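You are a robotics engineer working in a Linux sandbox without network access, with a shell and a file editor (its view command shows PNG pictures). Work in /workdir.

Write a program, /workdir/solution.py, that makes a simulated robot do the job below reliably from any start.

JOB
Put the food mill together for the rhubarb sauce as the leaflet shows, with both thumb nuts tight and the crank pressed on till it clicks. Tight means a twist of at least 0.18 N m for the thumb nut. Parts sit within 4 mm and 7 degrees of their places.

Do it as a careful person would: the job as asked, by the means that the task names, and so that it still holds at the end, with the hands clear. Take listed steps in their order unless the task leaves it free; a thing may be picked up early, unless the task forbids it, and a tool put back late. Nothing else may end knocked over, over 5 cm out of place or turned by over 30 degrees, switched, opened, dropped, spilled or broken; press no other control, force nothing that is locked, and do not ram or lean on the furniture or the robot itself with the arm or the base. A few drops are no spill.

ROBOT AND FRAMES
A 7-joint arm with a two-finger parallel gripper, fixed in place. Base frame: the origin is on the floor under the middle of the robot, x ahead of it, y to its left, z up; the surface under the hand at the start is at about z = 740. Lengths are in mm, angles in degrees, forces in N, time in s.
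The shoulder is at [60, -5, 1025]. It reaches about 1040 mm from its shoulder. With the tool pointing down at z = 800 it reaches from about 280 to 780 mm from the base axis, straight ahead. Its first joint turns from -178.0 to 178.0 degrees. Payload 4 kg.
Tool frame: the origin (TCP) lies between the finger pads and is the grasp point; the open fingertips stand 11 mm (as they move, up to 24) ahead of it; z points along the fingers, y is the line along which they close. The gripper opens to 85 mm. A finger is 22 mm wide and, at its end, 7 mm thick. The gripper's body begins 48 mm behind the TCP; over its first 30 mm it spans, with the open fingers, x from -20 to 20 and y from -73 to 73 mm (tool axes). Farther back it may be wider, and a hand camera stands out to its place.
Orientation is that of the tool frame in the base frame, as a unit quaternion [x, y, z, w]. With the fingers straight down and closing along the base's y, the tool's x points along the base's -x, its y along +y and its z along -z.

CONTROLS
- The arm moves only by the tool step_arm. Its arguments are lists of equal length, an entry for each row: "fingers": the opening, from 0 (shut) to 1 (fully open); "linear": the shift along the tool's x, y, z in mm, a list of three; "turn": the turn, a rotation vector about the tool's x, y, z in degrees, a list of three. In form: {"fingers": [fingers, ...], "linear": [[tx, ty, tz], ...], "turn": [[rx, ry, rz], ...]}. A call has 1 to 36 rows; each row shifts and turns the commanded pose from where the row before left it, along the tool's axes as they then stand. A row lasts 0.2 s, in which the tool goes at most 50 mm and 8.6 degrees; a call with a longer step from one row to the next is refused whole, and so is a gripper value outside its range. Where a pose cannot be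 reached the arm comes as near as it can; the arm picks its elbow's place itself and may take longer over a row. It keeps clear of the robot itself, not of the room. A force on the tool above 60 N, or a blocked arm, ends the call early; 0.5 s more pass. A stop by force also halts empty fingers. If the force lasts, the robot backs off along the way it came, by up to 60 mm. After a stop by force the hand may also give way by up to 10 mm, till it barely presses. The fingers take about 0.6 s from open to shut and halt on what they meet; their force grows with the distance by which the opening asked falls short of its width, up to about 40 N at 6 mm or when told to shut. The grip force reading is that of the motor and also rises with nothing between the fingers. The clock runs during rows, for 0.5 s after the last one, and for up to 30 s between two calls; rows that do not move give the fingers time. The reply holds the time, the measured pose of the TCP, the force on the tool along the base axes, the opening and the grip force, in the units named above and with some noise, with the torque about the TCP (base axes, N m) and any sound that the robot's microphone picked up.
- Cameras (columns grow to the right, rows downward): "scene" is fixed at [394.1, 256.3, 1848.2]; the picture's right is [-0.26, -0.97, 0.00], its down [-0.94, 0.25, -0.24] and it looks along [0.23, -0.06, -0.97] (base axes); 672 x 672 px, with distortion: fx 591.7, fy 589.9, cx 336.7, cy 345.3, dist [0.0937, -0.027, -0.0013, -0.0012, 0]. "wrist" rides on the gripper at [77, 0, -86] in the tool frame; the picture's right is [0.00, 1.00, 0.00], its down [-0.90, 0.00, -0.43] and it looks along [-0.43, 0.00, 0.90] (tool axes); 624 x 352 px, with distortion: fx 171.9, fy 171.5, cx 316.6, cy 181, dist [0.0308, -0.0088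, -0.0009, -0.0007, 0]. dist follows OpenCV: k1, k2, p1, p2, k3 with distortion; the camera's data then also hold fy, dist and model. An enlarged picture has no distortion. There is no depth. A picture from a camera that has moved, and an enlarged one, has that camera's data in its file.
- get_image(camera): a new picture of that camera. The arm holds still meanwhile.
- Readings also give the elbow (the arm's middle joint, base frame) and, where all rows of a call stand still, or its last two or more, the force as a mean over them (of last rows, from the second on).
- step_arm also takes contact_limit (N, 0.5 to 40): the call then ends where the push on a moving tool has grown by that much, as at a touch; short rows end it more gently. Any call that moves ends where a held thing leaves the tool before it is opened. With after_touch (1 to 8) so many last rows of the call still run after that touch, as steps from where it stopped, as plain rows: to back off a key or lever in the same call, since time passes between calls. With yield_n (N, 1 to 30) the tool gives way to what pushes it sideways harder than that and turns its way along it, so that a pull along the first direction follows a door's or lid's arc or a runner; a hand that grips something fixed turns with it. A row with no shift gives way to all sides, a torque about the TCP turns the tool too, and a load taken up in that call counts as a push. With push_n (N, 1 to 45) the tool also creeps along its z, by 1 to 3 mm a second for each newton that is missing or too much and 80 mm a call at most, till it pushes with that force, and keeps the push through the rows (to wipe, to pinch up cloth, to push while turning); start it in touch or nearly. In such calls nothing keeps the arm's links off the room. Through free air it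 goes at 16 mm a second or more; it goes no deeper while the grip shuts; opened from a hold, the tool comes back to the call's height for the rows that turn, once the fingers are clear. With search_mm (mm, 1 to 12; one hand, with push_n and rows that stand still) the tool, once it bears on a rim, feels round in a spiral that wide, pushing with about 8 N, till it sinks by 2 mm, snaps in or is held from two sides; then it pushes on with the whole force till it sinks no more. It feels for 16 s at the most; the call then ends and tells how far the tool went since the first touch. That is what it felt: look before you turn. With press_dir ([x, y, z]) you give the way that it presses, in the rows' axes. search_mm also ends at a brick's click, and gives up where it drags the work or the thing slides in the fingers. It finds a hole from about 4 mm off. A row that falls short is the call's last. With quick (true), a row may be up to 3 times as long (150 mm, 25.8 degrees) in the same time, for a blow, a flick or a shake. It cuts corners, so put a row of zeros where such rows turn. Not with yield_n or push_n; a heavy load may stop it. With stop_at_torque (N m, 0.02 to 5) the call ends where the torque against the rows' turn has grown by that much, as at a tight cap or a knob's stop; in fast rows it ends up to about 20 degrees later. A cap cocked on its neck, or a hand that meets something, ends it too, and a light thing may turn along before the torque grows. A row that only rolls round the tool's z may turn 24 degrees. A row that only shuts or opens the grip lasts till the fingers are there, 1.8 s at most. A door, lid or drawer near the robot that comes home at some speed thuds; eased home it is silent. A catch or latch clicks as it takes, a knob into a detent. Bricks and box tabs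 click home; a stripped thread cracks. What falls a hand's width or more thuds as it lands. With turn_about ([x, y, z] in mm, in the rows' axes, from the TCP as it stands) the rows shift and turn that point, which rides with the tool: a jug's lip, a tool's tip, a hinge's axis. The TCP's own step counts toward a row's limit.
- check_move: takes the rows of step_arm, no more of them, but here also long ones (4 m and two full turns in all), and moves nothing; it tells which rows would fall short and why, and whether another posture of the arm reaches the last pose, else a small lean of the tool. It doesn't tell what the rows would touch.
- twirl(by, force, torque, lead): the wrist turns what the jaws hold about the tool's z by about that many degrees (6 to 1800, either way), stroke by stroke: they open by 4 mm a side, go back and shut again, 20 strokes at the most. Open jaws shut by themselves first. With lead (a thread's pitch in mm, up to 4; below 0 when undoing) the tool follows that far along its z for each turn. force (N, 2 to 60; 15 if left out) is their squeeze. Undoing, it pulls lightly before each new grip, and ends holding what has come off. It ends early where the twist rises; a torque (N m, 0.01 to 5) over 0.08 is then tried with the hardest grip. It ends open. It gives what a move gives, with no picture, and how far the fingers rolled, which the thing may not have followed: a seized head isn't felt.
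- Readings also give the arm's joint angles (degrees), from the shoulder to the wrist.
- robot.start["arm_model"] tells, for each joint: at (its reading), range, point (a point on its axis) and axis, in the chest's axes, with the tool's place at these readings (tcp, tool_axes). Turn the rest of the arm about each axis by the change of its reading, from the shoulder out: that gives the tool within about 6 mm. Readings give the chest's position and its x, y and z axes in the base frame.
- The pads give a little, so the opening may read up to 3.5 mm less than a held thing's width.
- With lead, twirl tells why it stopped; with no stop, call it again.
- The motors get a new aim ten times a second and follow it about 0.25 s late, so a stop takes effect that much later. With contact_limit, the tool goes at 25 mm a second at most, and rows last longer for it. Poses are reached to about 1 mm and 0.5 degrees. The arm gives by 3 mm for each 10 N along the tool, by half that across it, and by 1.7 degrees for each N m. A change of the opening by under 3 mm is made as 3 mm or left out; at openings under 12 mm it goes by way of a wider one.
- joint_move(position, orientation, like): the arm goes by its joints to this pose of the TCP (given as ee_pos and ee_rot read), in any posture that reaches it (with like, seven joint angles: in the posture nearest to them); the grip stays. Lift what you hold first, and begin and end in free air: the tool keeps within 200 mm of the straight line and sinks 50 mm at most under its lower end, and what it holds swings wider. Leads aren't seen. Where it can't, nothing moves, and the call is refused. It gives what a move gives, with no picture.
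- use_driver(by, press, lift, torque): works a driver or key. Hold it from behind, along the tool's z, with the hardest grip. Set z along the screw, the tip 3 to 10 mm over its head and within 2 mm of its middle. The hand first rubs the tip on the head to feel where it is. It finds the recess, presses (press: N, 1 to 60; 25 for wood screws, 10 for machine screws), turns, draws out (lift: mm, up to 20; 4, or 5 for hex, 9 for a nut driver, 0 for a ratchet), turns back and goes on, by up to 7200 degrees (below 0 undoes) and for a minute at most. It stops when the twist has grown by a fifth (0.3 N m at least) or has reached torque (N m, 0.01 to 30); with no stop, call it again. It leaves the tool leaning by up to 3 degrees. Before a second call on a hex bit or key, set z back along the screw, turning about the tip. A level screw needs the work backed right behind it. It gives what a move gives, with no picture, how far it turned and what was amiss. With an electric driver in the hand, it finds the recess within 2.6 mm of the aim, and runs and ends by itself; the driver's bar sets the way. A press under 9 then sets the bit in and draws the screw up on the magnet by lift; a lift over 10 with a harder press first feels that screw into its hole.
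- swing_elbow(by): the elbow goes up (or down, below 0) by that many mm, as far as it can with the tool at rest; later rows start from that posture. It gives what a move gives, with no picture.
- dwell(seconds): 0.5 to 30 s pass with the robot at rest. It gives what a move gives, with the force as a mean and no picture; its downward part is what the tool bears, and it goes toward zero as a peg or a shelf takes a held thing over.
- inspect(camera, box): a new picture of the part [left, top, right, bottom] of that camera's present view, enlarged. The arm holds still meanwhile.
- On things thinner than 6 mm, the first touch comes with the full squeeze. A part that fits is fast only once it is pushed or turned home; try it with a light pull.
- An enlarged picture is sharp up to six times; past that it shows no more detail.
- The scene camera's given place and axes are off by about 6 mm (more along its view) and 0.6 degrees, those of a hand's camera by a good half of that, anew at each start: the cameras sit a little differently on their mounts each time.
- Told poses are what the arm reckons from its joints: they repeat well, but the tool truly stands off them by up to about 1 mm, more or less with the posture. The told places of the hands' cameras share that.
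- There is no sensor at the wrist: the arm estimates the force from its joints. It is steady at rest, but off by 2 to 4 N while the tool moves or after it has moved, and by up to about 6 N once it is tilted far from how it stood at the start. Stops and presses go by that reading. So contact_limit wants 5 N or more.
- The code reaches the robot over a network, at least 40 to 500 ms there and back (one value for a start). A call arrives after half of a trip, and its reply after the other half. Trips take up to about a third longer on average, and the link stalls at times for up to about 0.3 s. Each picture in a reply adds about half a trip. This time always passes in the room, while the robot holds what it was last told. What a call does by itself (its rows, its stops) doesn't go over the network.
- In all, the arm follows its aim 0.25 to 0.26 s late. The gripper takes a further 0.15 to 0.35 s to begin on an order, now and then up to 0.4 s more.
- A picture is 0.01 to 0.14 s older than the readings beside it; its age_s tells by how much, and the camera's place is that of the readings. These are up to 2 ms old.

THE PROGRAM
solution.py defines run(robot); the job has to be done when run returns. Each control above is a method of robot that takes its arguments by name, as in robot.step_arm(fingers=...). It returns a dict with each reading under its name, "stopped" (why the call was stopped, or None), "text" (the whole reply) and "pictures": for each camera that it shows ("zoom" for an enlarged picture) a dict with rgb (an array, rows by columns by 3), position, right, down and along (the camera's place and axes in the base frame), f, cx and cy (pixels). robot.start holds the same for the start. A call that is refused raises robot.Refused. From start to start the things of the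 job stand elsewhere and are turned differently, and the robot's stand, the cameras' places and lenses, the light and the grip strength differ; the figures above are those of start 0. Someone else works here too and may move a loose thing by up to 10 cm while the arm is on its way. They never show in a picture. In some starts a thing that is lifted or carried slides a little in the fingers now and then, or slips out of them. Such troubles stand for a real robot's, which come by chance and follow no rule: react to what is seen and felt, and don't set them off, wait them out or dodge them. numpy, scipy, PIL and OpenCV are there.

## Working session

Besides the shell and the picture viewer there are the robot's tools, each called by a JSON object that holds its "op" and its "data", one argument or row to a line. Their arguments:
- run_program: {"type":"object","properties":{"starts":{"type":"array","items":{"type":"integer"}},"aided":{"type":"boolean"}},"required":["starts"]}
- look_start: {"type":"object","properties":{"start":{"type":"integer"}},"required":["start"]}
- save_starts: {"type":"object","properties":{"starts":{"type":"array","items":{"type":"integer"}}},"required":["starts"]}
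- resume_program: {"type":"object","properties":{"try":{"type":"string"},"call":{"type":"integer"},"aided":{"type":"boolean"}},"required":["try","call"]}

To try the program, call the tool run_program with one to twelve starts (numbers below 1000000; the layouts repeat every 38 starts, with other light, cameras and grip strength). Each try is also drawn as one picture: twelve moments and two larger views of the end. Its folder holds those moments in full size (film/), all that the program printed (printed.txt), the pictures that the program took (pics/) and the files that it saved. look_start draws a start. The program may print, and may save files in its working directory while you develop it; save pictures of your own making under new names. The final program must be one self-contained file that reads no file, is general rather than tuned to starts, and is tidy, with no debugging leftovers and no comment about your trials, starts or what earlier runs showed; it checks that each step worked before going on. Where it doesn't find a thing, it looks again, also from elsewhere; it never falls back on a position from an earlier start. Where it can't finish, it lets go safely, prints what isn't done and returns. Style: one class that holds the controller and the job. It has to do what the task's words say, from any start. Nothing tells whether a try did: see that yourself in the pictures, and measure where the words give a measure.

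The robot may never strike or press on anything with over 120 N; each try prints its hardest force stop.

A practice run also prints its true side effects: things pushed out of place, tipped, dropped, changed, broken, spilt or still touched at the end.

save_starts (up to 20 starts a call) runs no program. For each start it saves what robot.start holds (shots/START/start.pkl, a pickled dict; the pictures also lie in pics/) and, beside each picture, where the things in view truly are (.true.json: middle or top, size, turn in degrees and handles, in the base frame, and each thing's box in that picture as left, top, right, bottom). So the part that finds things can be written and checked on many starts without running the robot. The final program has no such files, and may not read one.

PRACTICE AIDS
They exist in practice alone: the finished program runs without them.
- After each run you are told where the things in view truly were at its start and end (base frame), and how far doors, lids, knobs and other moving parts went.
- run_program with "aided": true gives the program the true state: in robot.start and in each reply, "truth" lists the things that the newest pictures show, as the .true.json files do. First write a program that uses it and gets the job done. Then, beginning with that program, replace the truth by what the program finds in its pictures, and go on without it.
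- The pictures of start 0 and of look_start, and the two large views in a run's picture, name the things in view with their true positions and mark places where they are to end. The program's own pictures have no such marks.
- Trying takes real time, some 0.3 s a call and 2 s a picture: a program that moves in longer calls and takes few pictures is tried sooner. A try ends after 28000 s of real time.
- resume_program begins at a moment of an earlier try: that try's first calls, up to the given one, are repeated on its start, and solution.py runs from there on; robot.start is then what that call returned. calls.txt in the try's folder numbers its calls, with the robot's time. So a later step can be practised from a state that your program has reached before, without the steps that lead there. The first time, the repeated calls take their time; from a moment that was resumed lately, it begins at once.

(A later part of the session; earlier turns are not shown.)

```bash
cd /workdir && cat src/a_head.py src/b_shape.py src/c_parts.py
```

```text
"""Puts the food mill together.  Lengths are in mm, angles in degrees, poses are 4 x 4 matrices."""
import functools
import itertools
from types import SimpleNamespace as Record

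import cv2
import numpy as np
from numpy.lib.stride_tricks import sliding_window_view
from scipy.optimize import least_squares
from scipy.spatial import cKDTree
from scipy.spatial.transform import Rotation

X, Y, Z = np.eye(3)
TABLE, BOARD = 740.0, 748.0


# ---------------------------------------------------------------- poses

def unit(v):
    return v / np.maximum(np.linalg.norm(v, axis=-1, keepdims=True), 1e-12)


def norm(v):
    return float(np.linalg.norm(v))


def pose(at=(0, 0, 0), turn=(0, 0, 0)):
    """The pose with this origin and this rotation vector."""
    T = np.eye(4)
    T[:3, :3] = cv2.Rodrigues(np.radians(np.asarray(turn, float)))[0]
    T[:3, 3] = at
    return T


def spin(angle, axis=Z):
    return pose(turn=angle * axis)


def frame(at, y, z):
    """The pose with this z axis whose y axis is nearest to y."""
    z = unit(np.asarray(z, float))
    x = unit(np.cross(y, z))
    T = pose(at)
    T[:3, :3] = np.c_[x, np.cross(z, x), z]
    return T


def inv(T):
    out = np.eye(4)
    out[:3, :3] = T[:3, :3].T
    out[:3, 3] = -T[:3, 3] @ T[:3, :3]
    return out


def apply(T, points):
    return np.asarray(points, float) @ T[:3, :3].T + T[:3, 3]


def shifted(T, by):
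    out = T.copy()
    out[:3, 3] += by
    return out


def rotvec(T):
    return Rotation.from_matrix(T[:3, :3]).as_rotvec(degrees=True)


def angle_between(a, b):
    return float(np.degrees(np.arccos(np.clip(unit(a) @ unit(b), -1, 1))))


def tilt_of(T):
    return angle_between(T[:3, 2], Z)


def bearing(v):
    return float(np.degrees(np.arctan2(v[1], v[0])))


def heading(angle):
    a = np.radians(angle)
    return np.stack([np.cos(a), np.sin(a), 0 * a], -1)


def wrap(angle, period=360):
    return (angle + period / 2) % period - period / 2


def with_axis(T, axis):
    """T turned about its origin by the least angle that lays its z along axis."""
    out = pose(turn=unit(np.cross(T[:3, 2], axis)) * angle_between(T[:3, 2], axis)) @ T
    out[:3, 3] = T[:3, 3]
    return out


def between(A, B, s):
    T = A @ pose(turn=s * rotvec(inv(A) @ B))
    T[:3, 3] = A[:3, 3] + s * (B[:3, 3] - A[:3, 3])
    return T


# ---------------------------------------------------------------- the arm

SHOULDER = np.array([60.0, 0.0, 1025.0])
UPPER_ARM, FOREARM, HAND_LENGTH = 420.8, 314.4, 309.5
FULL_REACH = 729.0


def tool_at(q):
    """The tool's pose at these joint angles, for an arm without sideways offsets."""
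    return (pose(SHOULDER, q[0] * Z) @ spin(q[1], Y) @ pose(UPPER_ARM * Z, -q[2] * Z) @ spin(q[3], Y)
            @ pose(FOREARM * Z, -q[4] * Z) @ spin(q[5], Y) @ pose(HAND_LENGTH * Z, (180 - q[6]) * Z))


def wrist_of(T):
    return T[:3, 3] - HAND_LENGTH * T[:3, 2]


def posture(T):
    """Joint angles with the elbow up that reach T well inside the joints' ranges, or None."""
    span = wrist_of(T) - SHOULDER
    d = norm(span)
    if not 275 < d < FULL_REACH or norm(span[:2]) < 190:
        return None
    u = span / d
    side = unit(np.cross(Z, u))
    along = (UPPER_ARM ** 2 - FOREARM ** 2 + d * d) / (2 * d)
    for swivel in np.radians([0, 22, -22]):
        out = np.cos(swivel) * np.cross(u, side) + np.sin(swivel) * side
        upper = along * u + np.sqrt(UPPER_ARM ** 2 - along ** 2) * out
        sign = 1 if upper[:2] @ u[:2] > 0 else -1
        q1, q2 = bearing(sign * upper), sign * angle_between(upper, Z)
        A = spin(q1) @ spin(q2, Y)
        fore = (span - upper) @ A[:3, :3]
        q3, q4 = -bearing(fore), angle_between(fore, Z)
        A = inv(A @ spin(-q3) @ spin(q4, Y)) @ T
        q5, q6 = -bearing(A[:3, 2]), tilt_of(A)
        q7 = wrap(180 - bearing((inv(spin(-q5) @ spin(q6, Y)) @ A)[:3, 0]))
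        if abs(q5) < 140 and 16 < q6 < 112 and abs(q7) < 165:
            return np.array([q1, q2, q3, q4, q5, q6, q7])
    return None


# ---------------------------------------------------------------- solids

def solid(cones=(), boxes=(), edges=(), cloud=(), skin=()):
    """cones and boxes hide what is behind them; edges are points with their tangents and, on a wire,
    its signed radius; cloud samples the surface; skin is points of round walls (axis x, y, radius, z, slope)."""
    return Record(cones=np.reshape(cones, (-1, 6)), boxes=np.reshape(boxes, (-1, 3, 4)),
                  edges=np.reshape(edges, (-1, 7)), cloud=np.reshape(cloud, (-1, 3)),
                  skin=np.reshape(skin, (-1, 5)))


def union(*solids):
    return solid(**{key: np.concatenate([vars(s)[key] for s in solids]) for key in vars(solids[0])})


def spread(length, step):
    n = max(1, int(round(length / step)))
    return (np.arange(n) + 0.5) / n


def ring(r, z, at=(0, 0), wire=0):
    a = 360 * spread(2 * np.pi * r, 1.2 + r / 25)
    return solid(edges=np.c_[r * heading(a) + [*at, z], heading(a + 90), 0 * a + wire])


def line(p, q):
    p, q = np.array(p, float), np.array(q, float)
    s = spread(norm(q - p), 1.3 + norm(q - p) / 90)[:, None]
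    return solid(edges=np.c_[p + s * (q - p), 0 * s + unit(q - p), 0 * s])


def lathe(profile, rings=(), at=(0, 0), grain=3.5):
    """A solid of revolution; its (radius, z) profile runs up the outside; rings are its sharp corners."""
    pieces = [ring(*profile[i], at) for i in rings]
    for (r0, z0), (r1, z1) in zip(profile, profile[1:]):
        length = np.hypot(r1 - r0, z1 - z0)
        pieces.append(solid(cones=[*at, r0, z0, r1, z1]))
        if z1 > z0:
            pieces.append(solid(skin=[[*at, r0 + s * (r1 - r0), z0 + s * (z1 - z0), (r1 - r0) / (z1 - z0)]
                                      for s in spread(length, 1.3 + length / 40)]))
        for s in np.linspace(0, 1, int(length / grain) + 1, endpoint=False):
            r = r0 + s * (r1 - r0)
            pieces.append(solid(cloud=r * heading(360 * spread(2 * np.pi * r, grain)) + [*at, z0 + s * (z1 - z0)]))
    return union(*pieces)


def block(low, high, T=np.eye(4), edges=True, grain=3.5):
    low, high = np.minimum(low, high), np.maximum(low, high)
    T, half = T @ pose((low + high) / 2), (high - low) / 2
    grid = np.stack(np.meshgrid(*[np.linspace(-1, 1, int(2 * h / grain) + 2) for h in half]), -1).reshape(-1, 3)
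    pieces = [solid(boxes=inv(T)[:3] / half[:, None], cloud=apply(T, grid[np.abs(grid).max(1) == 1] * half))]
    for axis, a, b in itertools.product(range(3 if edges else 0), (-1, 1), (-1, 1)):
        pieces.append(line(*apply(T, [np.roll([end, a, b], axis) * half for end in (-1, 1)])))
    return union(*pieces)


def hidden(shape, points, eye):
    """Which of the points the shape hides from the eye, all in the shape's frame."""
    ray, near = unit(eye - points), 0.9
    out = np.zeros(len(points), bool)
    with np.errstate(all="ignore"):
        if len(shape.cones):
            cx, cy, r0, z0, r1, z1 = shape.cones.T
            px, py, pz = points[:, :1] - cx, points[:, 1:2] - cy, points[:, 2:] - z0
            dx, dy, dz = ray[:, :1], ray[:, 1:2], ray[:, 2:]
            rise = np.where(z1 == z0, 0.01, z1 - z0)
            k = (r1 - r0) / rise
            r = r0 + k * pz
            a, b = dx * dx + dy * dy - (k * dz) ** 2, px * dx + py * dy - r * k * dz
            root = np.sqrt(b * b - a * (px * px + py * py - r * r))
            for t in ((root - b) / a, (-root - b) / a):
                out |= ((t > near) & (np.abs((pz + t * dz) / rise - 0.5) <= 0.5)).any(1)
        if len(shape.boxes):
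            p = np.einsum("bij,nj->inb", shape.boxes[..., :3], points) + shape.boxes[..., 3].T[:, None]
            d = np.einsum("bij,nj->inb", shape.boxes[..., :3], ray)
            enter, leave = (-p / d - 1 / np.abs(d)).max(0), (-p / d + 1 / np.abs(d)).min(0)
            out |= ((leave > enter + 0.3) & (leave > near)).any(1)
    return out


def contours(shape, T, eye, others=()):
    """Points and tangents of the edges and the outline that the eye sees, in the shape's frame."""
    e = apply(inv(T), eye)
    cx, cy, r, z, k = shape.skin.T
    cos = (r + k * (e[2] - z)) / np.maximum(np.hypot(e[0] - cx, e[1] - cy), 1e-6)
    points, tangents, wire = np.split(shape.edges, [3, 6], axis=1)
    found = [np.c_[points + wire * unit(np.cross(tangents, e - points)), tangents]]
    for side in (-1, 1):
        out = heading(np.degrees(np.arctan2(e[1] - cy, e[0] - cx) + side * np.arccos(np.clip(cos, -1, 1))))
        rim = np.c_[np.c_[cx, cy, z] + (r[:, None] + 0.03) * out, unit(k[:, None] * out + Z)]
        found.append(rim[np.abs(cos) < 0.97])
    found = np.concatenate(found)
    foreshortening = np.linalg.norm(np.cross(found[:, 3:], unit(e - found[:, :3])), axis=1)
    found = found[foreshortening > 0.9 * (np.arange(len(found)) * 0.618 % 1) + 0.05]
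    found = found[~hidden(shape, found[:, :3], e)]
    for other, place in others:
        found = found[~hidden(other, apply(inv(place) @ T, found[:, :3]), apply(inv(place), eye))]
    return found[:, :3], found[:, 3:]


def box_gap(boxes, points):
    """The least distance from the boxes to the points; below 0 if a point is inside."""
    if not len(points):
        return np.inf
    half = 1 / np.linalg.norm(boxes[..., :3], axis=2, keepdims=True)
    out = (np.abs(boxes[..., :3] @ points.T + boxes[..., 3:]) - 1) * half
    return float((np.sqrt(np.square(np.maximum(out, 0)).sum(1)) + np.minimum(out.max(1), 0)).min())


# ---------------------------------------------------------------- the hand and the parts

SOCKETS = 70 * heading(np.array([90, 210, 330]))
STUDS = 74 * heading(np.array([0, 180]))
HOLDERS = np.array([[x, -100, 8] for x in (-110, -60, -10)])
SIEVE_HOLES = np.concatenate([r * heading(np.linspace(0, 360, int(np.pi * r / 2), endpoint=False)) + 3 * Z
                              for r in range(13, 38, 4)])


def fingertip(opening):
    """How far the fingertips stand ahead of the TCP."""
    return np.sqrt(57.15 ** 2 - (opening / 2 - 5.4) ** 2) - 32.9


@functools.cache
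def hand(opening):
    """The gripper and its camera in the tool's frame; the first two boxes are the pads."""
    def link(a, b, width, thickness, side):
        a, b = np.array([0, side * a[0], a[1]]), np.array([0, side * b[0], b[1]])
        return block([-width, -thickness, -4], [width, thickness, norm(b - a) + 5], frame(a, Y, b - a), False, 60)

    tip, y = fingertip(opening), opening / 2
    knuckle = (56 + 0.16 * y, -66 - 0.55 * y)
    pieces = [block([-11, s * y, tip - 38], [11, s * (y + 7), tip], edges=False, grain=60) for s in (-1, 1)]
    for s in (-1, 1):
        pieces += [link((y + 5, tip - 12), (y + 9, tip - 38), 8, 5, s),
                   link((y + 8, tip - 44), (y + 25, tip - 51), 14, 6.5, s),
                   link((12.7, -77), (y + 7.5, tip - 46), 19, 6, s),
                   link(knuckle, (y + 25, tip - 51), 14, 6.5, s), link((30, -84), knuckle, 10, 8, s)]
    return union(*pieces, block([-20, -30, -80], [20, 30, -48], edges=False, grain=60),
                 block([-40, -44, -300], [40, 44, -70], edges=False, grain=60))


CAMERA_BOX = block([40, -26, -122], [100, 26, -74], edges=False, grain=60)


def board(*extras):
    edges = [line([-140, s * 135, 8], [140, s * 135, 8]) for s in (-1, 1)]
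    edges += [line([s * 155, -120, 8], [s * 155, 120, 8]) for s in (-1, 1)]
    return union(block([-155, -135, 4], [155, 135, 8], edges=False, grain=4.5), *edges, *extras)


def leaflet():
    face = pose(8 * Z, 30 * Y)
    rules = [[[0, y, 0], [0, y, 266]] for y in (-209, -202, -101, 0, 101, 202, 209)]
    rules += [[[0, -202, z], [0, 202, z]] for z in (0, 92.5, 180, 266, 297)]
    return union(block([1, -210, 0], [4, 210, 297], face, False, 9), *[line(*apply(face, ends)) for ends in rules])


def blade(start):
    angles, rise = start + np.linspace(0, 100, 9), np.linspace(3.7, 19.8, 9)[:, None] * Z
    outer, inner = 38 * heading(angles) + rise, 11 * heading(angles) + rise
    pieces = [line(p, q) for p, q in zip([inner[0], *outer], [*outer, inner[-1]])]
    for p, q in zip(outer, outer[1:]):
        T = frame((p + q) / 2, q - p, np.cross((p + q) * [1, 1, 0], q - p))
        pieces.append(block([-27, -3, -2.8], [-0.5, 3, -1.5], T, edges=False))
    return union(*pieces)


def dot(size):
    return cv2.getStructuringElement(cv2.MORPH_ELLIPSE, (size, size))


def log_colours(rgb):
    return np.moveaxis(np.log(cv2.GaussianBlur(rgb, (0, 0), 0.8).astype(np.float32) + 6), 2, 0)


def goldness(rgb, gaps=15):
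    """Brass against wood and board, with the gaps between a spring's coils closed."""
    r, g, b = log_colours(rgb)
    gold = np.clip(np.minimum(g - b - 0.15, 2.3 * g - 1.3 * r - b), 0.25, 0.6) - 0.25
    return 3 * cv2.morphologyEx(gold, cv2.MORPH_CLOSE, dot(gaps))


def kind(name, shape, period=0, tint=None, blur=0.7, proof=0.63):
    """period is the turn about z after which the part looks the same, 0 for a round one; proof is the share
    of its contour that has to lie within blur of an edge for the part to count as seen."""
    middle = (shape.cloud.min(0) + shape.cloud.max(0)) / 2 * (1 if name == "crank" else Z)
    return Record(name=name, shape=shape, period=period, tint=tint, blur=blur, proof=proof, middle=middle,
                  radius=np.linalg.norm(shape.cloud - middle, axis=1).max())


STAND = kind("stand", union(
    lathe([(86, 0), (86, 9), (84.5, 10), (35.5, 10), (35.5, 14), (32.5, 13.5), (32.3, 10), (0, 10)], (1, 4, 5)),
    *[lathe([(11.8, 10), (11.8, 29.2), (9, 30), (7.2, 28.3), (7.2, 10)], (1, 3), at[:2]) for at in SOCKETS]), 120)
BOWL = kind("bowl", lathe([(0, 0), (29, 0), (29, 6.5), (46.3, 19), (52, 44.8), (50, 46), (48.1, 45), (42.8, 20),
                           (25, 4.6), (0, 4.6)], (1, 4, 6)))
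LEG = kind("leg", lathe([(0, 0), (5.2, 0), (7, 1.8), (7, 83.2), (5.2, 85), (0, 85)], (1, 2, 3, 4)))
PAN = kind("pan", union(
    lathe([(37, 0), (46, 0), (46, 7.5), (45.3, 8.5), (64.8, 53), (63.3, 54), (42.5, 8), (42, 4), (37, 3.2), (37, 0)],
          (8,)),
    ring(64.3, 54, wire=1.4), ring(64.3, 54, wire=-1.4),
    *[lathe([(11.9, 0), (11.9, 15), (0, 15.8)], (1,), at[:2]) for at in SOCKETS],
    *[block([s * 64, -10.9, 49.3], [s * 84, 10.9, 57]) for s in (-1, 1)],
    *[lathe([(3, 57), (3, 70.8), (1.8, 72), (0, 72)], (2,), at[:2]) for at in STUDS]), 360)
DISC = kind("sieve disc", lathe([(0, 0), (41, 0), (41, 2.9), (6, 3), (6, 21.4), (4.4, 23), (0, 23)], (2, 4, 5)))
PADDLE = kind("paddle", union(
    lathe([(0, 0), (11, 0), (11, 27.4), (6, 28), (6, 89.4), (4.5, 91), (0, 91)], (1, 2, 3, 4, 5)),
    blade(0), blade(180)), 180)
SPRING = kind("spring", union(lathe([(0, 0.6), (9, 0.6), (9, 21.4), (0, 21.4)]),
                              *[ring(7.8, z, wire=w) for z in (1.4, 20.6) for w in (-1.3, 1.3)]),
              tint=goldness, blur=1, proof=0.52)
BRIDGE = kind("bridge", union(block([-84, -11, 0], [84, 11, 6.8]),
                              ring(6.7, 6.8), *[ring(3.55, 6.8, at[:2]) for at in STUDS]), 180)
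NUT = kind("thumb nut", lathe([(3.3, 15), (3.3, 0), (7.5, 0), (7.5, 5), (12.6, 5.3), (12.6, 14.5), (3.3, 15)],
                              (0, 1, 2, 4, 5)), blur=0.9, proof=0.7)
CRANK = kind("crank", union(
    lathe([(6.2, 12), (6.2, 1.5), (7.7, 0), (10.9, 0.3), (10.9, 17), (10, 18), (0, 18)], (1, 3, 4)),
    block([9, -6, 0], [51.6, 6, 4.5]),
    lathe([(5.8, 4.5), (7.6, 11.5), (10.8, 19.4), (10.7, 27.8), (9.4, 31.1), (5, 33), (0, 33)], (0, 4), (44, 0))), 360)
PARTS_BOARD = kind("parts board", board(
    *[lathe([(6, 8), (6, 19), (0, 20)], (1,), at) for at in ((-85, 70), (-105, -15))],
    *[block([100, y - 4, 8], [140, y + 4, 16], edges=False) for y in (-50, 50)]), 360, blur=1.5)
PAN_BOARD = kind("pan board", board(
    *[lathe([(11.6, 8), (11.6, 22), (8, 22)], (1,), at[:2]) for at in HOLDERS]), 360, blur=1.5)
LEAFLET = kind("leaflet", leaflet(), 360, blur=2.5)

INVENTORY = [(PAN, 1), (BOWL, 1), (DISC, 1), (BRIDGE, 1), (PADDLE, 1), (LEG, 3), (CRANK, 1), (SPRING, 1), (NUT, 2)]


def step(kind, base, at, clear, entry, yaws=range(0, 360, 15)):
    """A part goes to the point at of the part base.  From clear above that it is free of the mill;
    at entry above it the close fit begins."""
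    return Record(kind=kind, base=base, at=at, clear=clear, entry=entry, yaws=yaws)


STEPS = [step(BOWL, STAND, 12 * Z, 12, 3),
         *[step(LEG, STAND, at + 12 * Z, 18, 18) for at in SOCKETS],
         step(PAN, STAND, 85 * Z, 12, 12, (0, 120, 240)),
         step(DISC, PAN, 4 * Z, 50, 6),
         step(PADDLE, DISC, 3 * Z, 48, 20, (0, 180)),
         step(SPRING, PADDLE, 28 * Z, 63, 63),
         step(BRIDGE, PAN, 57 * Z, 41, 41, (0, 180)),
         *[step(NUT, PAN, at + 71 * Z, 4, 1) for at in STUDS],
         step(CRANK, PADDLE, 80 * Z, 11, 11, (0, 180))]
THREAD_PITCH, THREAD_TURNS = 1.0, 6
SEATED, TIGHT = 0.1, 0.3  # N m; the job asks for 0.18
```

```bash
cd /workdir && cat src/d_vision.py src/e_grips.py src/f_find.py
```

```text
# ---------------------------------------------------------------- fitting shapes to pictures

def project(view, points):
    p = apply(inv(view.T), points)
    return view.f * p[..., :2] / np.maximum(p[..., 2:], 1.0) + view.centre


def rays(view, pixels):
    xy = (np.asarray(pixels, float) - view.centre) / view.f
    return unit(np.concatenate([xy, np.ones_like(xy[..., :1])], -1)) @ view.T[:3, :3].T


def on_level(view, pixels, z):
    ray = rays(view, pixels)
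    return view.T[:3, 3] + ray * (z - view.T[2, 3]) / np.minimum(ray[..., 2:], -1e-3)


def in_picture(view, pixels, margin=3):
    return ((pixels >= margin) & (pixels < np.array(view.rgb.shape[1::-1]) - margin - 1)).all(-1)


def pixel_size(view, point):
    return max(apply(inv(view.T), point)[2], 20.0) / view.f


def sample(image, pixels):
    return cv2.remap(image, pixels.astype(np.float32), None, cv2.INTER_LINEAR)


def edge_field(rgb, tint=None, blur=0.8):
    """For each pixel the edge's strength times the cosine and the sine of twice its direction."""
    layers = tint(rgb) if tint else np.log(rgb.astype(np.float32) + 25)
    layers = cv2.GaussianBlur(layers, (0, 0), blur)
    gx, gy = (np.atleast_3d(cv2.Scharr(layers, -1, *d, scale=1 / 32)) for d in ((1, 0), (0, 1)))
    field = np.dstack([(gx * gx - gy * gy).sum(2), (2 * gx * gy).sum(2)])
    return field / np.sqrt(np.linalg.norm(field, axis=2, keepdims=True) + 1e-12)


def edge_response(field, twice):
    """The strength of the edges that run in the direction whose double angle is given."""
    size = np.hypot(field[..., 0], field[..., 1]) + 1e-9
    agreement = np.maximum((field[..., 0] * np.cos(twice) + field[..., 1] * np.sin(twice)) / size, 0)
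    return size * agreement ** 3


def outline_in(view, shape, T, others=()):
    """The shape's visible contour: its points, their pixels and the normals in the picture."""
    points, tangents = contours(shape, T, view.T[:3, 3], others)
    pixels = project(view, apply(T, points))
    along = unit(project(view, apply(T, points + 0.1 * tangents)) - pixels)
    return points, pixels, along[:, ::-1] * [1, -1]


def match_edges(view, kind, T, reach):
    """Pairs the contour with edges up to reach away: points, normals of the edges' planes of sight,
    and for each point how well an edge right at it bears it out."""
    points, pixels, normals = outline_in(view, kind.shape, T, view.others)
    keep = in_picture(view, pixels)
    points, pixels, normals = points[keep], pixels[keep], normals[keep]
    if len(points) < 6:
        return np.zeros((0, 3)), np.zeros((0, 3)), np.zeros(0), np.zeros(0)
    if kind.tint not in view.fields:
        view.fields[kind.tint] = edge_field(view.rgb, kind.tint)
    span = max(reach / pixel_size(view, apply(T, points.mean(0))), 1.6)
    step = 0.5 if span < 6 else 1.0
    offsets = np.arange(-np.ceil(span + 1), np.ceil(span + 1) + 0.01, step)
    along = normals[:, ::-1] * [1, -1]
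    across = pixels[:, None] + offsets[:, None] * normals[:, None]
    field = sum(sample(view.fields[kind.tint], across + s * along[:, None]) for s in (-1.5, 0, 1.5)) / 3
    strength = edge_response(field, 2 * np.arctan2(normals[:, 1:], normals[:, :1]))
    left, middle, right = strength[:, :-2], strength[:, 1:-1], strength[:, 2:]
    peak = (middle >= left) & (middle > right)
    merit = peak * middle / (middle + 0.08) * np.exp(-1.5 * (offsets[1:-1] / span) ** 2)
    best = np.arange(len(points)), merit.argmax(1)
    bend = np.minimum(left[best] - 2 * middle[best] + right[best], -1e-6)
    offset = offsets[1:-1][best[1]] + step * np.clip((left[best] - right[best]) / (2 * bend), -0.5, 0.5)
    weight = peak[best] * middle[best] ** 2 / (middle[best] ** 2 + 0.022 ** 2)
    hit = pixels + offset[:, None] * normals
    planes = unit(np.cross(rays(view, hit), rays(view, hit + along)))
    return points, planes, weight, weight * np.exp(-(offset / span) ** 4)


def fit(kind, T, views, slack=(20,) * 6, reaches=(3, 2, 1.2, 0.8), prior=None, axes=None):
    """Moves the pose T till the shape's contour lies on the views' edges.  slack tells how far it
    may stray from prior, along and about the frame axes.  Gives the pose and the share that fits."""
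    prior = T if prior is None else prior
    axes = pose(apply(prior, kind.middle)) if axes is None else axes
    stiffness = 1 / np.square(np.r_[slack, np.repeat([v.doubt for v in views], 3)])
    state = np.zeros(len(stiffness))
    D = inv(axes) @ T @ inv(prior) @ axes
    state[:6] = np.r_[D[:3, 3], rotvec(D)]
    shifts = state[6:].reshape(-1, 3)
    for reach in reaches:
        pairs = [match_edges(v, kind, shifted(T, s), reach) for v, s in zip(views, shifts)]
        for width in (reach, 0.6 * reach, 0.4 * reach, 0.4 * reach):
            A, b = np.diag(stiffness), -stiffness * state
            for i, (points, planes, weight, _) in enumerate(pairs):
                points = apply(T, points)
                error = ((points + shifts[i] - views[i].T[:3, 3]) * planes).sum(1)
                J = np.zeros((len(points), len(state)))
                J[:, :3] = planes @ axes[:3, :3]
                J[:, 3:6] = np.radians(np.cross(points - apply(axes, state[:3]), planes) @ axes[:3, :3])
                J[:, 6 + 3 * i:9 + 3 * i] = planes
                w = weight / (1 + (error / width) ** 2) ** 2 / 0.4 ** 2
                A += J.T @ (J * w[:, None])
                b -= J.T @ (w * error)
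            state += np.linalg.solve(A, b)
            T = axes @ pose(state[:3], state[3:6]) @ inv(axes) @ prior
    support = np.concatenate([match_edges(v, kind, shifted(T, s), kind.blur)[3] for v, s in zip(views, shifts)])
    return T, float(support.sum() / max(len(support), 25))


def distinct(kind, fits, count, apart=(3, 10)):
    """The best of the (pose, share) pairs, leaving out those that repeat a better one."""
    kept = []
    for T, share in sorted(fits, key=lambda pair: -pair[1]):
        if len(kept) < count and all(max(np.divide(mismatch(kind, T, other), apart)) > 1 for other, _ in kept):
            kept.append((T, share))
    return kept


def mismatch(kind, A, B):
    """The distance and the angle between two poses of a part, its symmetry allowed for."""
    D = inv(B) @ A
    tilt = min(tilt_of(D), 180 - tilt_of(D)) if kind is LEG or kind is SPRING else tilt_of(D)
    twist = wrap(bearing(with_axis(D, Z)[:3, 0]), kind.period) if kind.period else 0
    return norm(apply(D, kind.middle) - kind.middle), float(np.hypot(tilt, twist))


def shrunk(view, image, scale):
    """A smaller copy of the view with this image, and maps of its edges in twelve directions."""
    image = cv2.resize(image, None, fx=scale, fy=scale, interpolation=cv2.INTER_AREA)
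    field = edge_field(image, np.float32 if image.ndim == 2 else None)
    maps = (edge_response(field, np.float32(np.pi * k / 6)) for k in range(12))
    maps = [cv2.GaussianBlur(cv2.dilate(np.uint8(255 * m / (m + 0.05)), np.ones((3, 3))), (0, 0), 0.9) for m in maps]
    return Record(T=view.T, f=view.f * scale, centre=(view.centre + 0.5) * scale - 0.5, rgb=image, maps=np.array(maps))


def stencil(view, kind, T, count):
    """Up to count points of the contour: where they are, their pixels and the edge map that each belongs in."""
    points, pixels, normals = (a[::len(a) // count + 1] for a in outline_in(view, kind.shape, T))
    return apply(T, points), pixels, np.round(np.arctan2(normals[:, 1], normals[:, 0]) * 12 / np.pi).astype(int) % 12


def slide(kind, view, poses, n):
    """Slides the contour in each pose by up to n pixels over the edge maps; gives the best (pose, score) of each."""
    windows = sliding_window_view(np.pad(view.maps, ((0, 0), (n, n), (n, n))), (2 * n + 1,) * 2, (1, 2))
    trials = []
    for T in poses:
        _, pixels, bins = stencil(view, kind, T, 160)
        keep = in_picture(view, pixels, 0)
        u, v = np.round(pixels[keep]).astype(int).T
        score = windows[bins[keep], v, u].sum(0, dtype=np.uint16)
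        row, column = np.unravel_index(score.argmax(), score.shape)
        point = apply(T, kind.middle)
        middle = on_level(view, project(view, point) + [column - n, row - n], point[2])
        trials.append((shifted(T, middle - point), score.max() / 255 / (len(pixels) + 8)))
    return trials


def recognise(kind, view, point, turns, window):
    """Tries the part in each of the turns within window of the point; gives the best (pose, share) pairs."""
    grain = 0.35 + kind.radius / 110
    small = shrunk(view, kind.tint(view.rgb) if kind.tint else view.rgb, pixel_size(view, point) / grain)
    trials = slide(kind, small, [shifted(turn @ pose(-kind.middle), point) for turn in turns], int(window / grain))
    slack = (5, 5, 2) + ((8, 8, 8) if max(map(tilt_of, turns)) > 1 else (0.3, 0.3, 8))
    best = sorted(trials, key=lambda pair: -pair[1])[:80]
    return distinct(kind, [fit(kind, T, [view], slack) for T, _ in distinct(kind, best, 10)], 5)


def sieve_holes(view, T):
    """The pixels of the sieve's holes in a view, and where they lie on the disc if its pose is T."""
    per_mm = 1 / pixel_size(view, T[:3, 3])
    grey = np.log(view.rgb.astype(np.float32).mean(2) + 15)
    depth = cv2.morphologyEx(grey, cv2.MORPH_BLACKHAT, np.ones((int(3.6 * per_mm) | 1,) * 2))
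    dark = depth > np.maximum(0.25, 0.55 * cv2.dilate(depth, np.ones((int(3 * per_mm) | 1,) * 2)))
    _, _, stats, pixels = cv2.connectedComponentsWithStats(dark.astype(np.uint8))
    local = Record(T=inv(T) @ view.T, f=view.f, centre=view.centre)
    area = stats[:, 4] / (np.pi * (1.2 * per_mm) ** 2 * unit(local.T[:3, 3])[2])
    places = on_level(local, pixels, 3)[:, :2]
    keep = (area > 0.4) & (area < 1.5) & (np.linalg.norm(places, axis=1) < 40)
    return pixels[keep], places[keep]


def calibrate(views, T):
    """A correction for each camera's mount, from views of the sieve disc near T and the pose that each shows."""
    sightings, T = [], with_axis(T, np.median([P[:3, 2] for _, P in views], axis=0))
    for view, P in sorted(views, key=lambda pair: -len(sieve_holes(*pair)[0])):
        P = fit(DISC, pose(P[:3, 3], rotvec(T)), [view], (5, 5, 10, 1, 1, 0.01))[0]
        pixels, places = sieve_holes(view, P)
        if len(places) < 100:
            continue
        trials = [places - shift for shift in itertools.product(np.arange(-3, 3.1, 0.25), repeat=2)]
        places = max(trials, key=lambda p: np.cos((np.linalg.norm(p, axis=1) - 13) * np.pi / 2).sum())
        tree = cKDTree(places)
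        yaws = np.arange(0, 360, 0.5) if not sightings else sightings[0].yaw + np.arange(-3, 3, 0.25)
        yaw = max(yaws, key=lambda a: np.exp(-tree.query(apply(spin(a), SIEVE_HOLES)[:, :2])[0] ** 2).sum())
        holes = expected = apply(spin(yaw), SIEVE_HOLES)[:, :2]
        for limit in (1.5, 1.0, 0.5, 0.3):
            miss, index = tree.query(expected)
            near = miss < limit
            if near.sum() < 0.7 * len(places):
                break
            expected = cv2.perspectiveTransform(holes[None], cv2.findHomography(holes[near], places[index[near]])[0])[0]
        else:
            sightings.append(Record(view=view, yaw=yaw, holes=SIEVE_HOLES[near], pixels=pixels[index[near]]))
    if sum(s.view.camera == "wrist" for s in sightings) < 5:
        return None

    def unpack(x):
        disc, wrist, scene = (pose(*part) for part in x[:18].reshape(3, 2, 3))
        return T @ spin(sightings[0].yaw) @ disc, {"wrist": wrist, "scene": scene}

    def errors(x):
        disc, mounts = unpack(x)
        out = [x[6:18] / np.repeat([4, 0.4, 7, 0.6], 3), x[18:] / 0.25]
        for s, shift in zip(sightings, x[18:].reshape(-1, 3)):
            eye = Record(T=s.view.T @ mounts[s.view.camera], f=s.view.f, centre=s.view.centre)
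            out.append(((project(eye, apply(disc, s.holes) + shift) - s.pixels) / 0.4).ravel())
        return np.concatenate(out)

    result = least_squares(errors, np.zeros(18 + 3 * len(sightings)))
    return unpack(result.x)[1] if np.abs(result.x[18:]).max() < 1.2 and result.fun.std() < 2 else None


# ---------------------------------------------------------------- how parts rest and how they are held

def leanings(most, step):
    """Turns that spread the z axis evenly up to most from the upright."""
    return [spin(tilt, heading(a)) for tilt in np.arange(0, most + 1, step)
            for a in 360 * spread(360 * np.sin(np.radians(tilt)), step)]


def rest_turns(kind):
    """The ways in which a part may lie on the table, on a board or across a board's edge."""
    if kind is CRANK:
        return [spin(yaw) @ spin(pitch - 17 * (roll == 180), Y) @ spin(roll, X) for yaw in range(0, 360, 8)
                for pitch in (-10, 0, 10) for roll in (0, -20, 20, -60, 60, -80, 80, -100, 100, 180)]
    if kind is PADDLE:
        return [lean @ spin(yaw) for lean in leanings(36, 6) for yaw in range(0, 180, 12)]
    if kind is NUT:
        return leanings(180, 12)
    if kind is SPRING:
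        return leanings(90, 10)
    if kind is LEG:
        return [pose()] + [spin(90, heading(a)) for a in range(0, 180, 4)]
    if kind is DISC:
        return leanings(16, 4)
    return [spin(yaw) for yaw in np.arange(0, kind.period or 1, 2)]


def all_turns(kind):
    """Every way in which a part may have come to lie after a fall."""
    return [lean @ spin(yaw) for lean in leanings(180, 14 if kind.period else 7)
            for yaw in range(0, kind.period or 1, 18)]


def like_poses(kind, T):
    """T and, for a part whose two ends are alike, T turned over."""
    over = T @ pose(kind.middle, 180 * X) @ pose(-kind.middle)
    return [T, over] if kind.name in ("leg", "spring", "bridge") else [T]


def resting(kind, spot, turn):
    """The pose in which the part, so turned, rests with its middle over the spot."""
    T = turn @ pose(-kind.middle)
    return shifted(T, spot - apply(T, kind.shape.cloud)[:, 2].min() * Z)


def grip(at, width, azimuth, pitch, bite, cost=0.0, wall=0.0):
    """A hold on the point at of a part, the fingertips going bite beyond it.  The fingers close across
    azimuth; the tool is pitched about that line and, on a sloping wall, laid along it."""
    G = spin(azimuth) @ spin(180 + wall, X) @ spin(pitch, Y) @ pose((bite - fingertip(width)) * Z)
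    return Record(G=shifted(G, at), width=width, pitch=pitch, bite=bite, cost=cost + 0.5 * abs(pitch))


def rim_grips(radius, z, wall, width, bite, bearings):
    return [grip(radius * heading(a) + z * Z, width, a - side * 90, pitch, bite, abs(pitch), -side * wall)
            for a in bearings for side in (1, -1) for pitch in (0, -10, 10, -20, 20)]


def stem_grips(at, width, bites, most_pitch, azimuths=range(0, 360, 10)):
    return [grip(at, width, a, pitch, bite, 6 * rank) for a in azimuths
            for pitch in range(-most_pitch, most_pitch + 1, 5) for rank, bite in enumerate(bites)]


def fitting_grips(kind):
    """The holds with which a part can go into the mill."""
    if kind is BOWL:
        return rim_grips(48.1, 36, 12.2, 4, 11, range(0, 360, 10))
    if kind is PAN:
        return rim_grips(59.3, 43.5, 24, 3, 14, [a for a in range(0, 360, 5) if 30 <= a % 180 <= 150])
    if kind is BRIDGE:
        return stem_grips(3.4 * Z, 22, (7, 5, 1.8), 25, (0, 180))
    if kind is CRANK:
        return stem_grips(10 * Z, 22, (7, 4), 25, [a + b for a in (0, 180) for b in (0, -20, 20, -40, 40)])
    height, width, bites, pitch = {"leg": (72, 14, (12, 6), 50), "sieve disc": (14, 12, (9, 7, 5), 25),
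                                   "paddle": (78, 12, (12,), 30), "spring": (13, 18, (8, 5), 25),
                                   "thumb nut": (10, 25, (6, 4, 2), 40)}[kind.name]
    return stem_grips(height * Z, width, bites, pitch)


def righting_grips(kind):
    """The holds with which a part can be stood up, or laid where it is easier to take."""
    if kind is CRANK:
        return stem_grips([44, 0, 24], 21.5, (7, 5, 3), 180, [a + b for a in (90, 270) for b in range(-40, 41, 10)])
    sizes = {"thumb nut": (10, 25, (5, 3, 1), 180), "spring": (14, 18, (6, 3, 0), 90),
             "leg": (65, 14, (5, 2, -1), 90), "paddle": (60, 12, (8, 4), 130)}
    if kind.name not in sizes:
        return fitting_grips(kind)
    height, width, bites, pitch = sizes[kind.name]
    return stem_grips(height * Z, width, bites, pitch)


def twists_of(kind):
    """The angles through which the hand must be able to turn a part once it is in place."""
    return (0, 30, 60, 90) if kind is NUT else (0,)


def lean_cost(T):
    return np.degrees(np.arccos(np.clip(-T[2, 2], -1, 1))) ** 2 / 60


# ---------------------------------------------------------------- finding things on the table

WORK_AREA = np.array([[240, -480, BOARD], [1080, 750, BOARD]])
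TABLE_MIDDLE, TABLE_REACH = np.array([190, 250, 0]), np.array([405, 600, 50])  # from the parts board


def reproject(tiles, T, points, grain):
    """The tiles of one camera, joined as a camera in the same place with the pose T would see the points,
    at grain mm a pixel."""
    view = Record(**vars(tiles[0]) | dict(T=T, f=apply(inv(T), points)[:, 2].mean() / grain, centre=0, fields={}))
    pixels = project(view, points)
    view.centre, size = -pixels.min(0), np.ptp(pixels, axis=0).astype(int)
    view.rgb = np.zeros((size[1], size[0], 3), np.uint8)
    for tile in tiles:
        A, B = (np.array([[v.f, 0, v.centre[0]], [0, v.f, v.centre[1]], Z]) @ v.T[:3, :3].T for v in (view, tile))
        cv2.warpPerspective(tile.rgb, A @ np.linalg.inv(B), size, view.rgb, borderMode=cv2.BORDER_TRANSPARENT)
    return view


def plan_view(tiles):
    """The work area as from straight above, at 1.2 mm a pixel; open marks what is not yet accounted for."""
    view = reproject(tiles, frame(tiles[0].T[:3, 3], -X, -Z), WORK_AREA, 0.6)
    plan = shrunk(view, view.rgb, 0.5)
    unseen = cv2.erode(np.uint8(plan.rgb.max(2) == 0), dot(5))
    plan.open = 1 - cv2.dilate(unseen, dot(17))
    return plan


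def close_view(tiles, point, radius):
    eye = tiles[0].T
    T = frame(eye[:3, 3], eye[:3, 1], point - eye[:3, 3])
    diagonal = radius * (T[:3, 0] + T[:3, 1])
    return reproject(tiles, T, [point - diagonal, point + diagonal], 0.3 + radius / 800)


def sweep(kind, plan, turns, level, size):
    """Tries the thing in these turns all over the plan; gives the best (pose, score) in each square of that size."""
    steps, limit = np.arange(-size / 2, size / 2, 2.0), np.array(plan.rgb.shape[1::-1])[:, None] - 1
    maps = np.int16((plan.maps - 0.6 * plan.maps.mean(0, dtype=np.float32)) * plan.open)
    low, high = np.sort(on_level(plan, [[0, 0], limit[:, 0]], level), axis=0)[:, :2]
    trials = []
    for x, y in itertools.product(*[np.arange(a + size / 2, b + size / 2, size) for a, b in zip(low, high)]):
        for turn in turns:
            T = shifted(turn, [x, y, level])
            points, pixels, bins = stencil(plan, kind, T, 90)
            moves = (plan.f / (plan.T[2, 3] - points[:, 2]))[:, None, None] * steps
            index = np.clip(np.round(pixels[..., None] - moves), 0, limit).astype(int)
            score = sum(maps[k, v, u[-1]:u[0] + 1][:, u - u[-1]] for k, (u, v) in zip(bins, index))
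            row, column = np.unravel_index(score.argmax(), score.shape)
            trials.append((shifted(T, [steps[row], steps[column], 0]), score.max() / (len(bins) + 8)))
    return trials


def blobs(kind, plan, count):
    """Where the plan has patches that look most like this small part, and how much so, up to 1."""
    r, g, b = colours = log_colours(plan.rgb)
    if kind is SPRING:
        likeness = goldness(plan.rgb, 7)
    elif kind is NUT:
        ground = log_colours(cv2.medianBlur(plan.rgb, 61))
        duller = np.clip(ground.std(0) - colours.std(0), 0, 0.1) * 10
        darker = np.clip((ground - colours).mean(0), -0.1, 0.7)
        likeness = cv2.morphologyEx(np.maximum(duller * (darker + 0.3), darker - 0.3), cv2.MORPH_CLOSE, dot(5))
        likeness = cv2.morphologyEx(cv2.morphologyEx(likeness * plan.open, cv2.MORPH_OPEN, dot(7)),
                                    cv2.MORPH_TOPHAT, dot(35))
    else:
        likeness = np.clip(np.minimum(r - g, r - 2 * g + b) - 0.35, 0, 0.3) / 0.3
    likeness, found = cv2.GaussianBlur(likeness * plan.open, (0, 0), 20 if kind is PADDLE else 5), []
    while len(found) < count and likeness.max() > 0.03:
        _, value, _, pixel = cv2.minMaxLoc(likeness)
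        found.append((on_level(plan, pixel, BOARD + 9), value))
        cv2.circle(likeness, pixel, int(kind.radius * 0.7) + 8, 0, -1)
    return found


def leads(kind, plan, count, boards):
    """Where to look closer for things of this kind: (middle, turns to try, leeway, merit) each."""
    if kind.name in ("paddle", "crank", "spring", "thumb nut"):
        for point, likeness in blobs(kind, plan, 2 * count + 1):
            yield point + (kind is PADDLE) * 33 * Z, rest_turns(kind), 6 + kind.radius / 2, min(likeness, 0.4)
        return
    for pan_board in boards if kind is LEG else ():
        for holder in HOLDERS:
            yield apply(pan_board.T, holder + LEG.middle), [pose()], 4, 0.1
    yaws = {"leaflet": range(-30, 31, 2), "parts board": range(-14, 15, 2), "bridge": range(0, 180, 4)}.get(kind.name)
    level = TABLE if kind.radius > 150 or kind is STAND else BOARD + 7 * (kind is BRIDGE)
    searches = [sweep(kind, plan, [spin(yaw) for yaw in yaws or [0]], level, 50 if kind is LEG else 310)]
    if kind is LEG:
        searches.append(sweep(kind, plan, [spin(yaw) @ spin(90, Y) for yaw in range(0, 180, 6)], BOARD + 3, 310))
    for trials in searches:
        for T, _ in distinct(kind, trials, count + 2, (25, 360)):
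            turns = [spin(a) @ pose(turn=rotvec(T)) for a in range(-3, 4)]
            yield apply(T, kind.middle), turns if yaws or kind is LEG else rest_turns(kind), 10, 0


def candidates(kind, tiles, plan, count, boards):
    """Things in the pictures that may be of this kind."""
    found = []
    for point, turns, window, merit in leads(kind, plan, count, boards):
        view = close_view(tiles, point, kind.radius + window + 8)
        fits = recognise(kind, view, point, turns, window)
        T, share = fits[0]
        if share > 0.4 and all(mismatch(kind, T, other.T)[0] > 12 + kind.radius / 3 for other in found):
            found.append(Record(kind=kind, T=T, merit=share + merit, sure=share > 0.68, views=[view], fitted=False))
        if sum(thing.sure for thing in found) >= count and kind is not NUT:
            break
    return found


def strike_out(plan, points, radius):
    for pixel in np.round(project(plan, points)).astype(int).tolist():
        cv2.circle(plan.open, pixel, radius, 0, -1)
```

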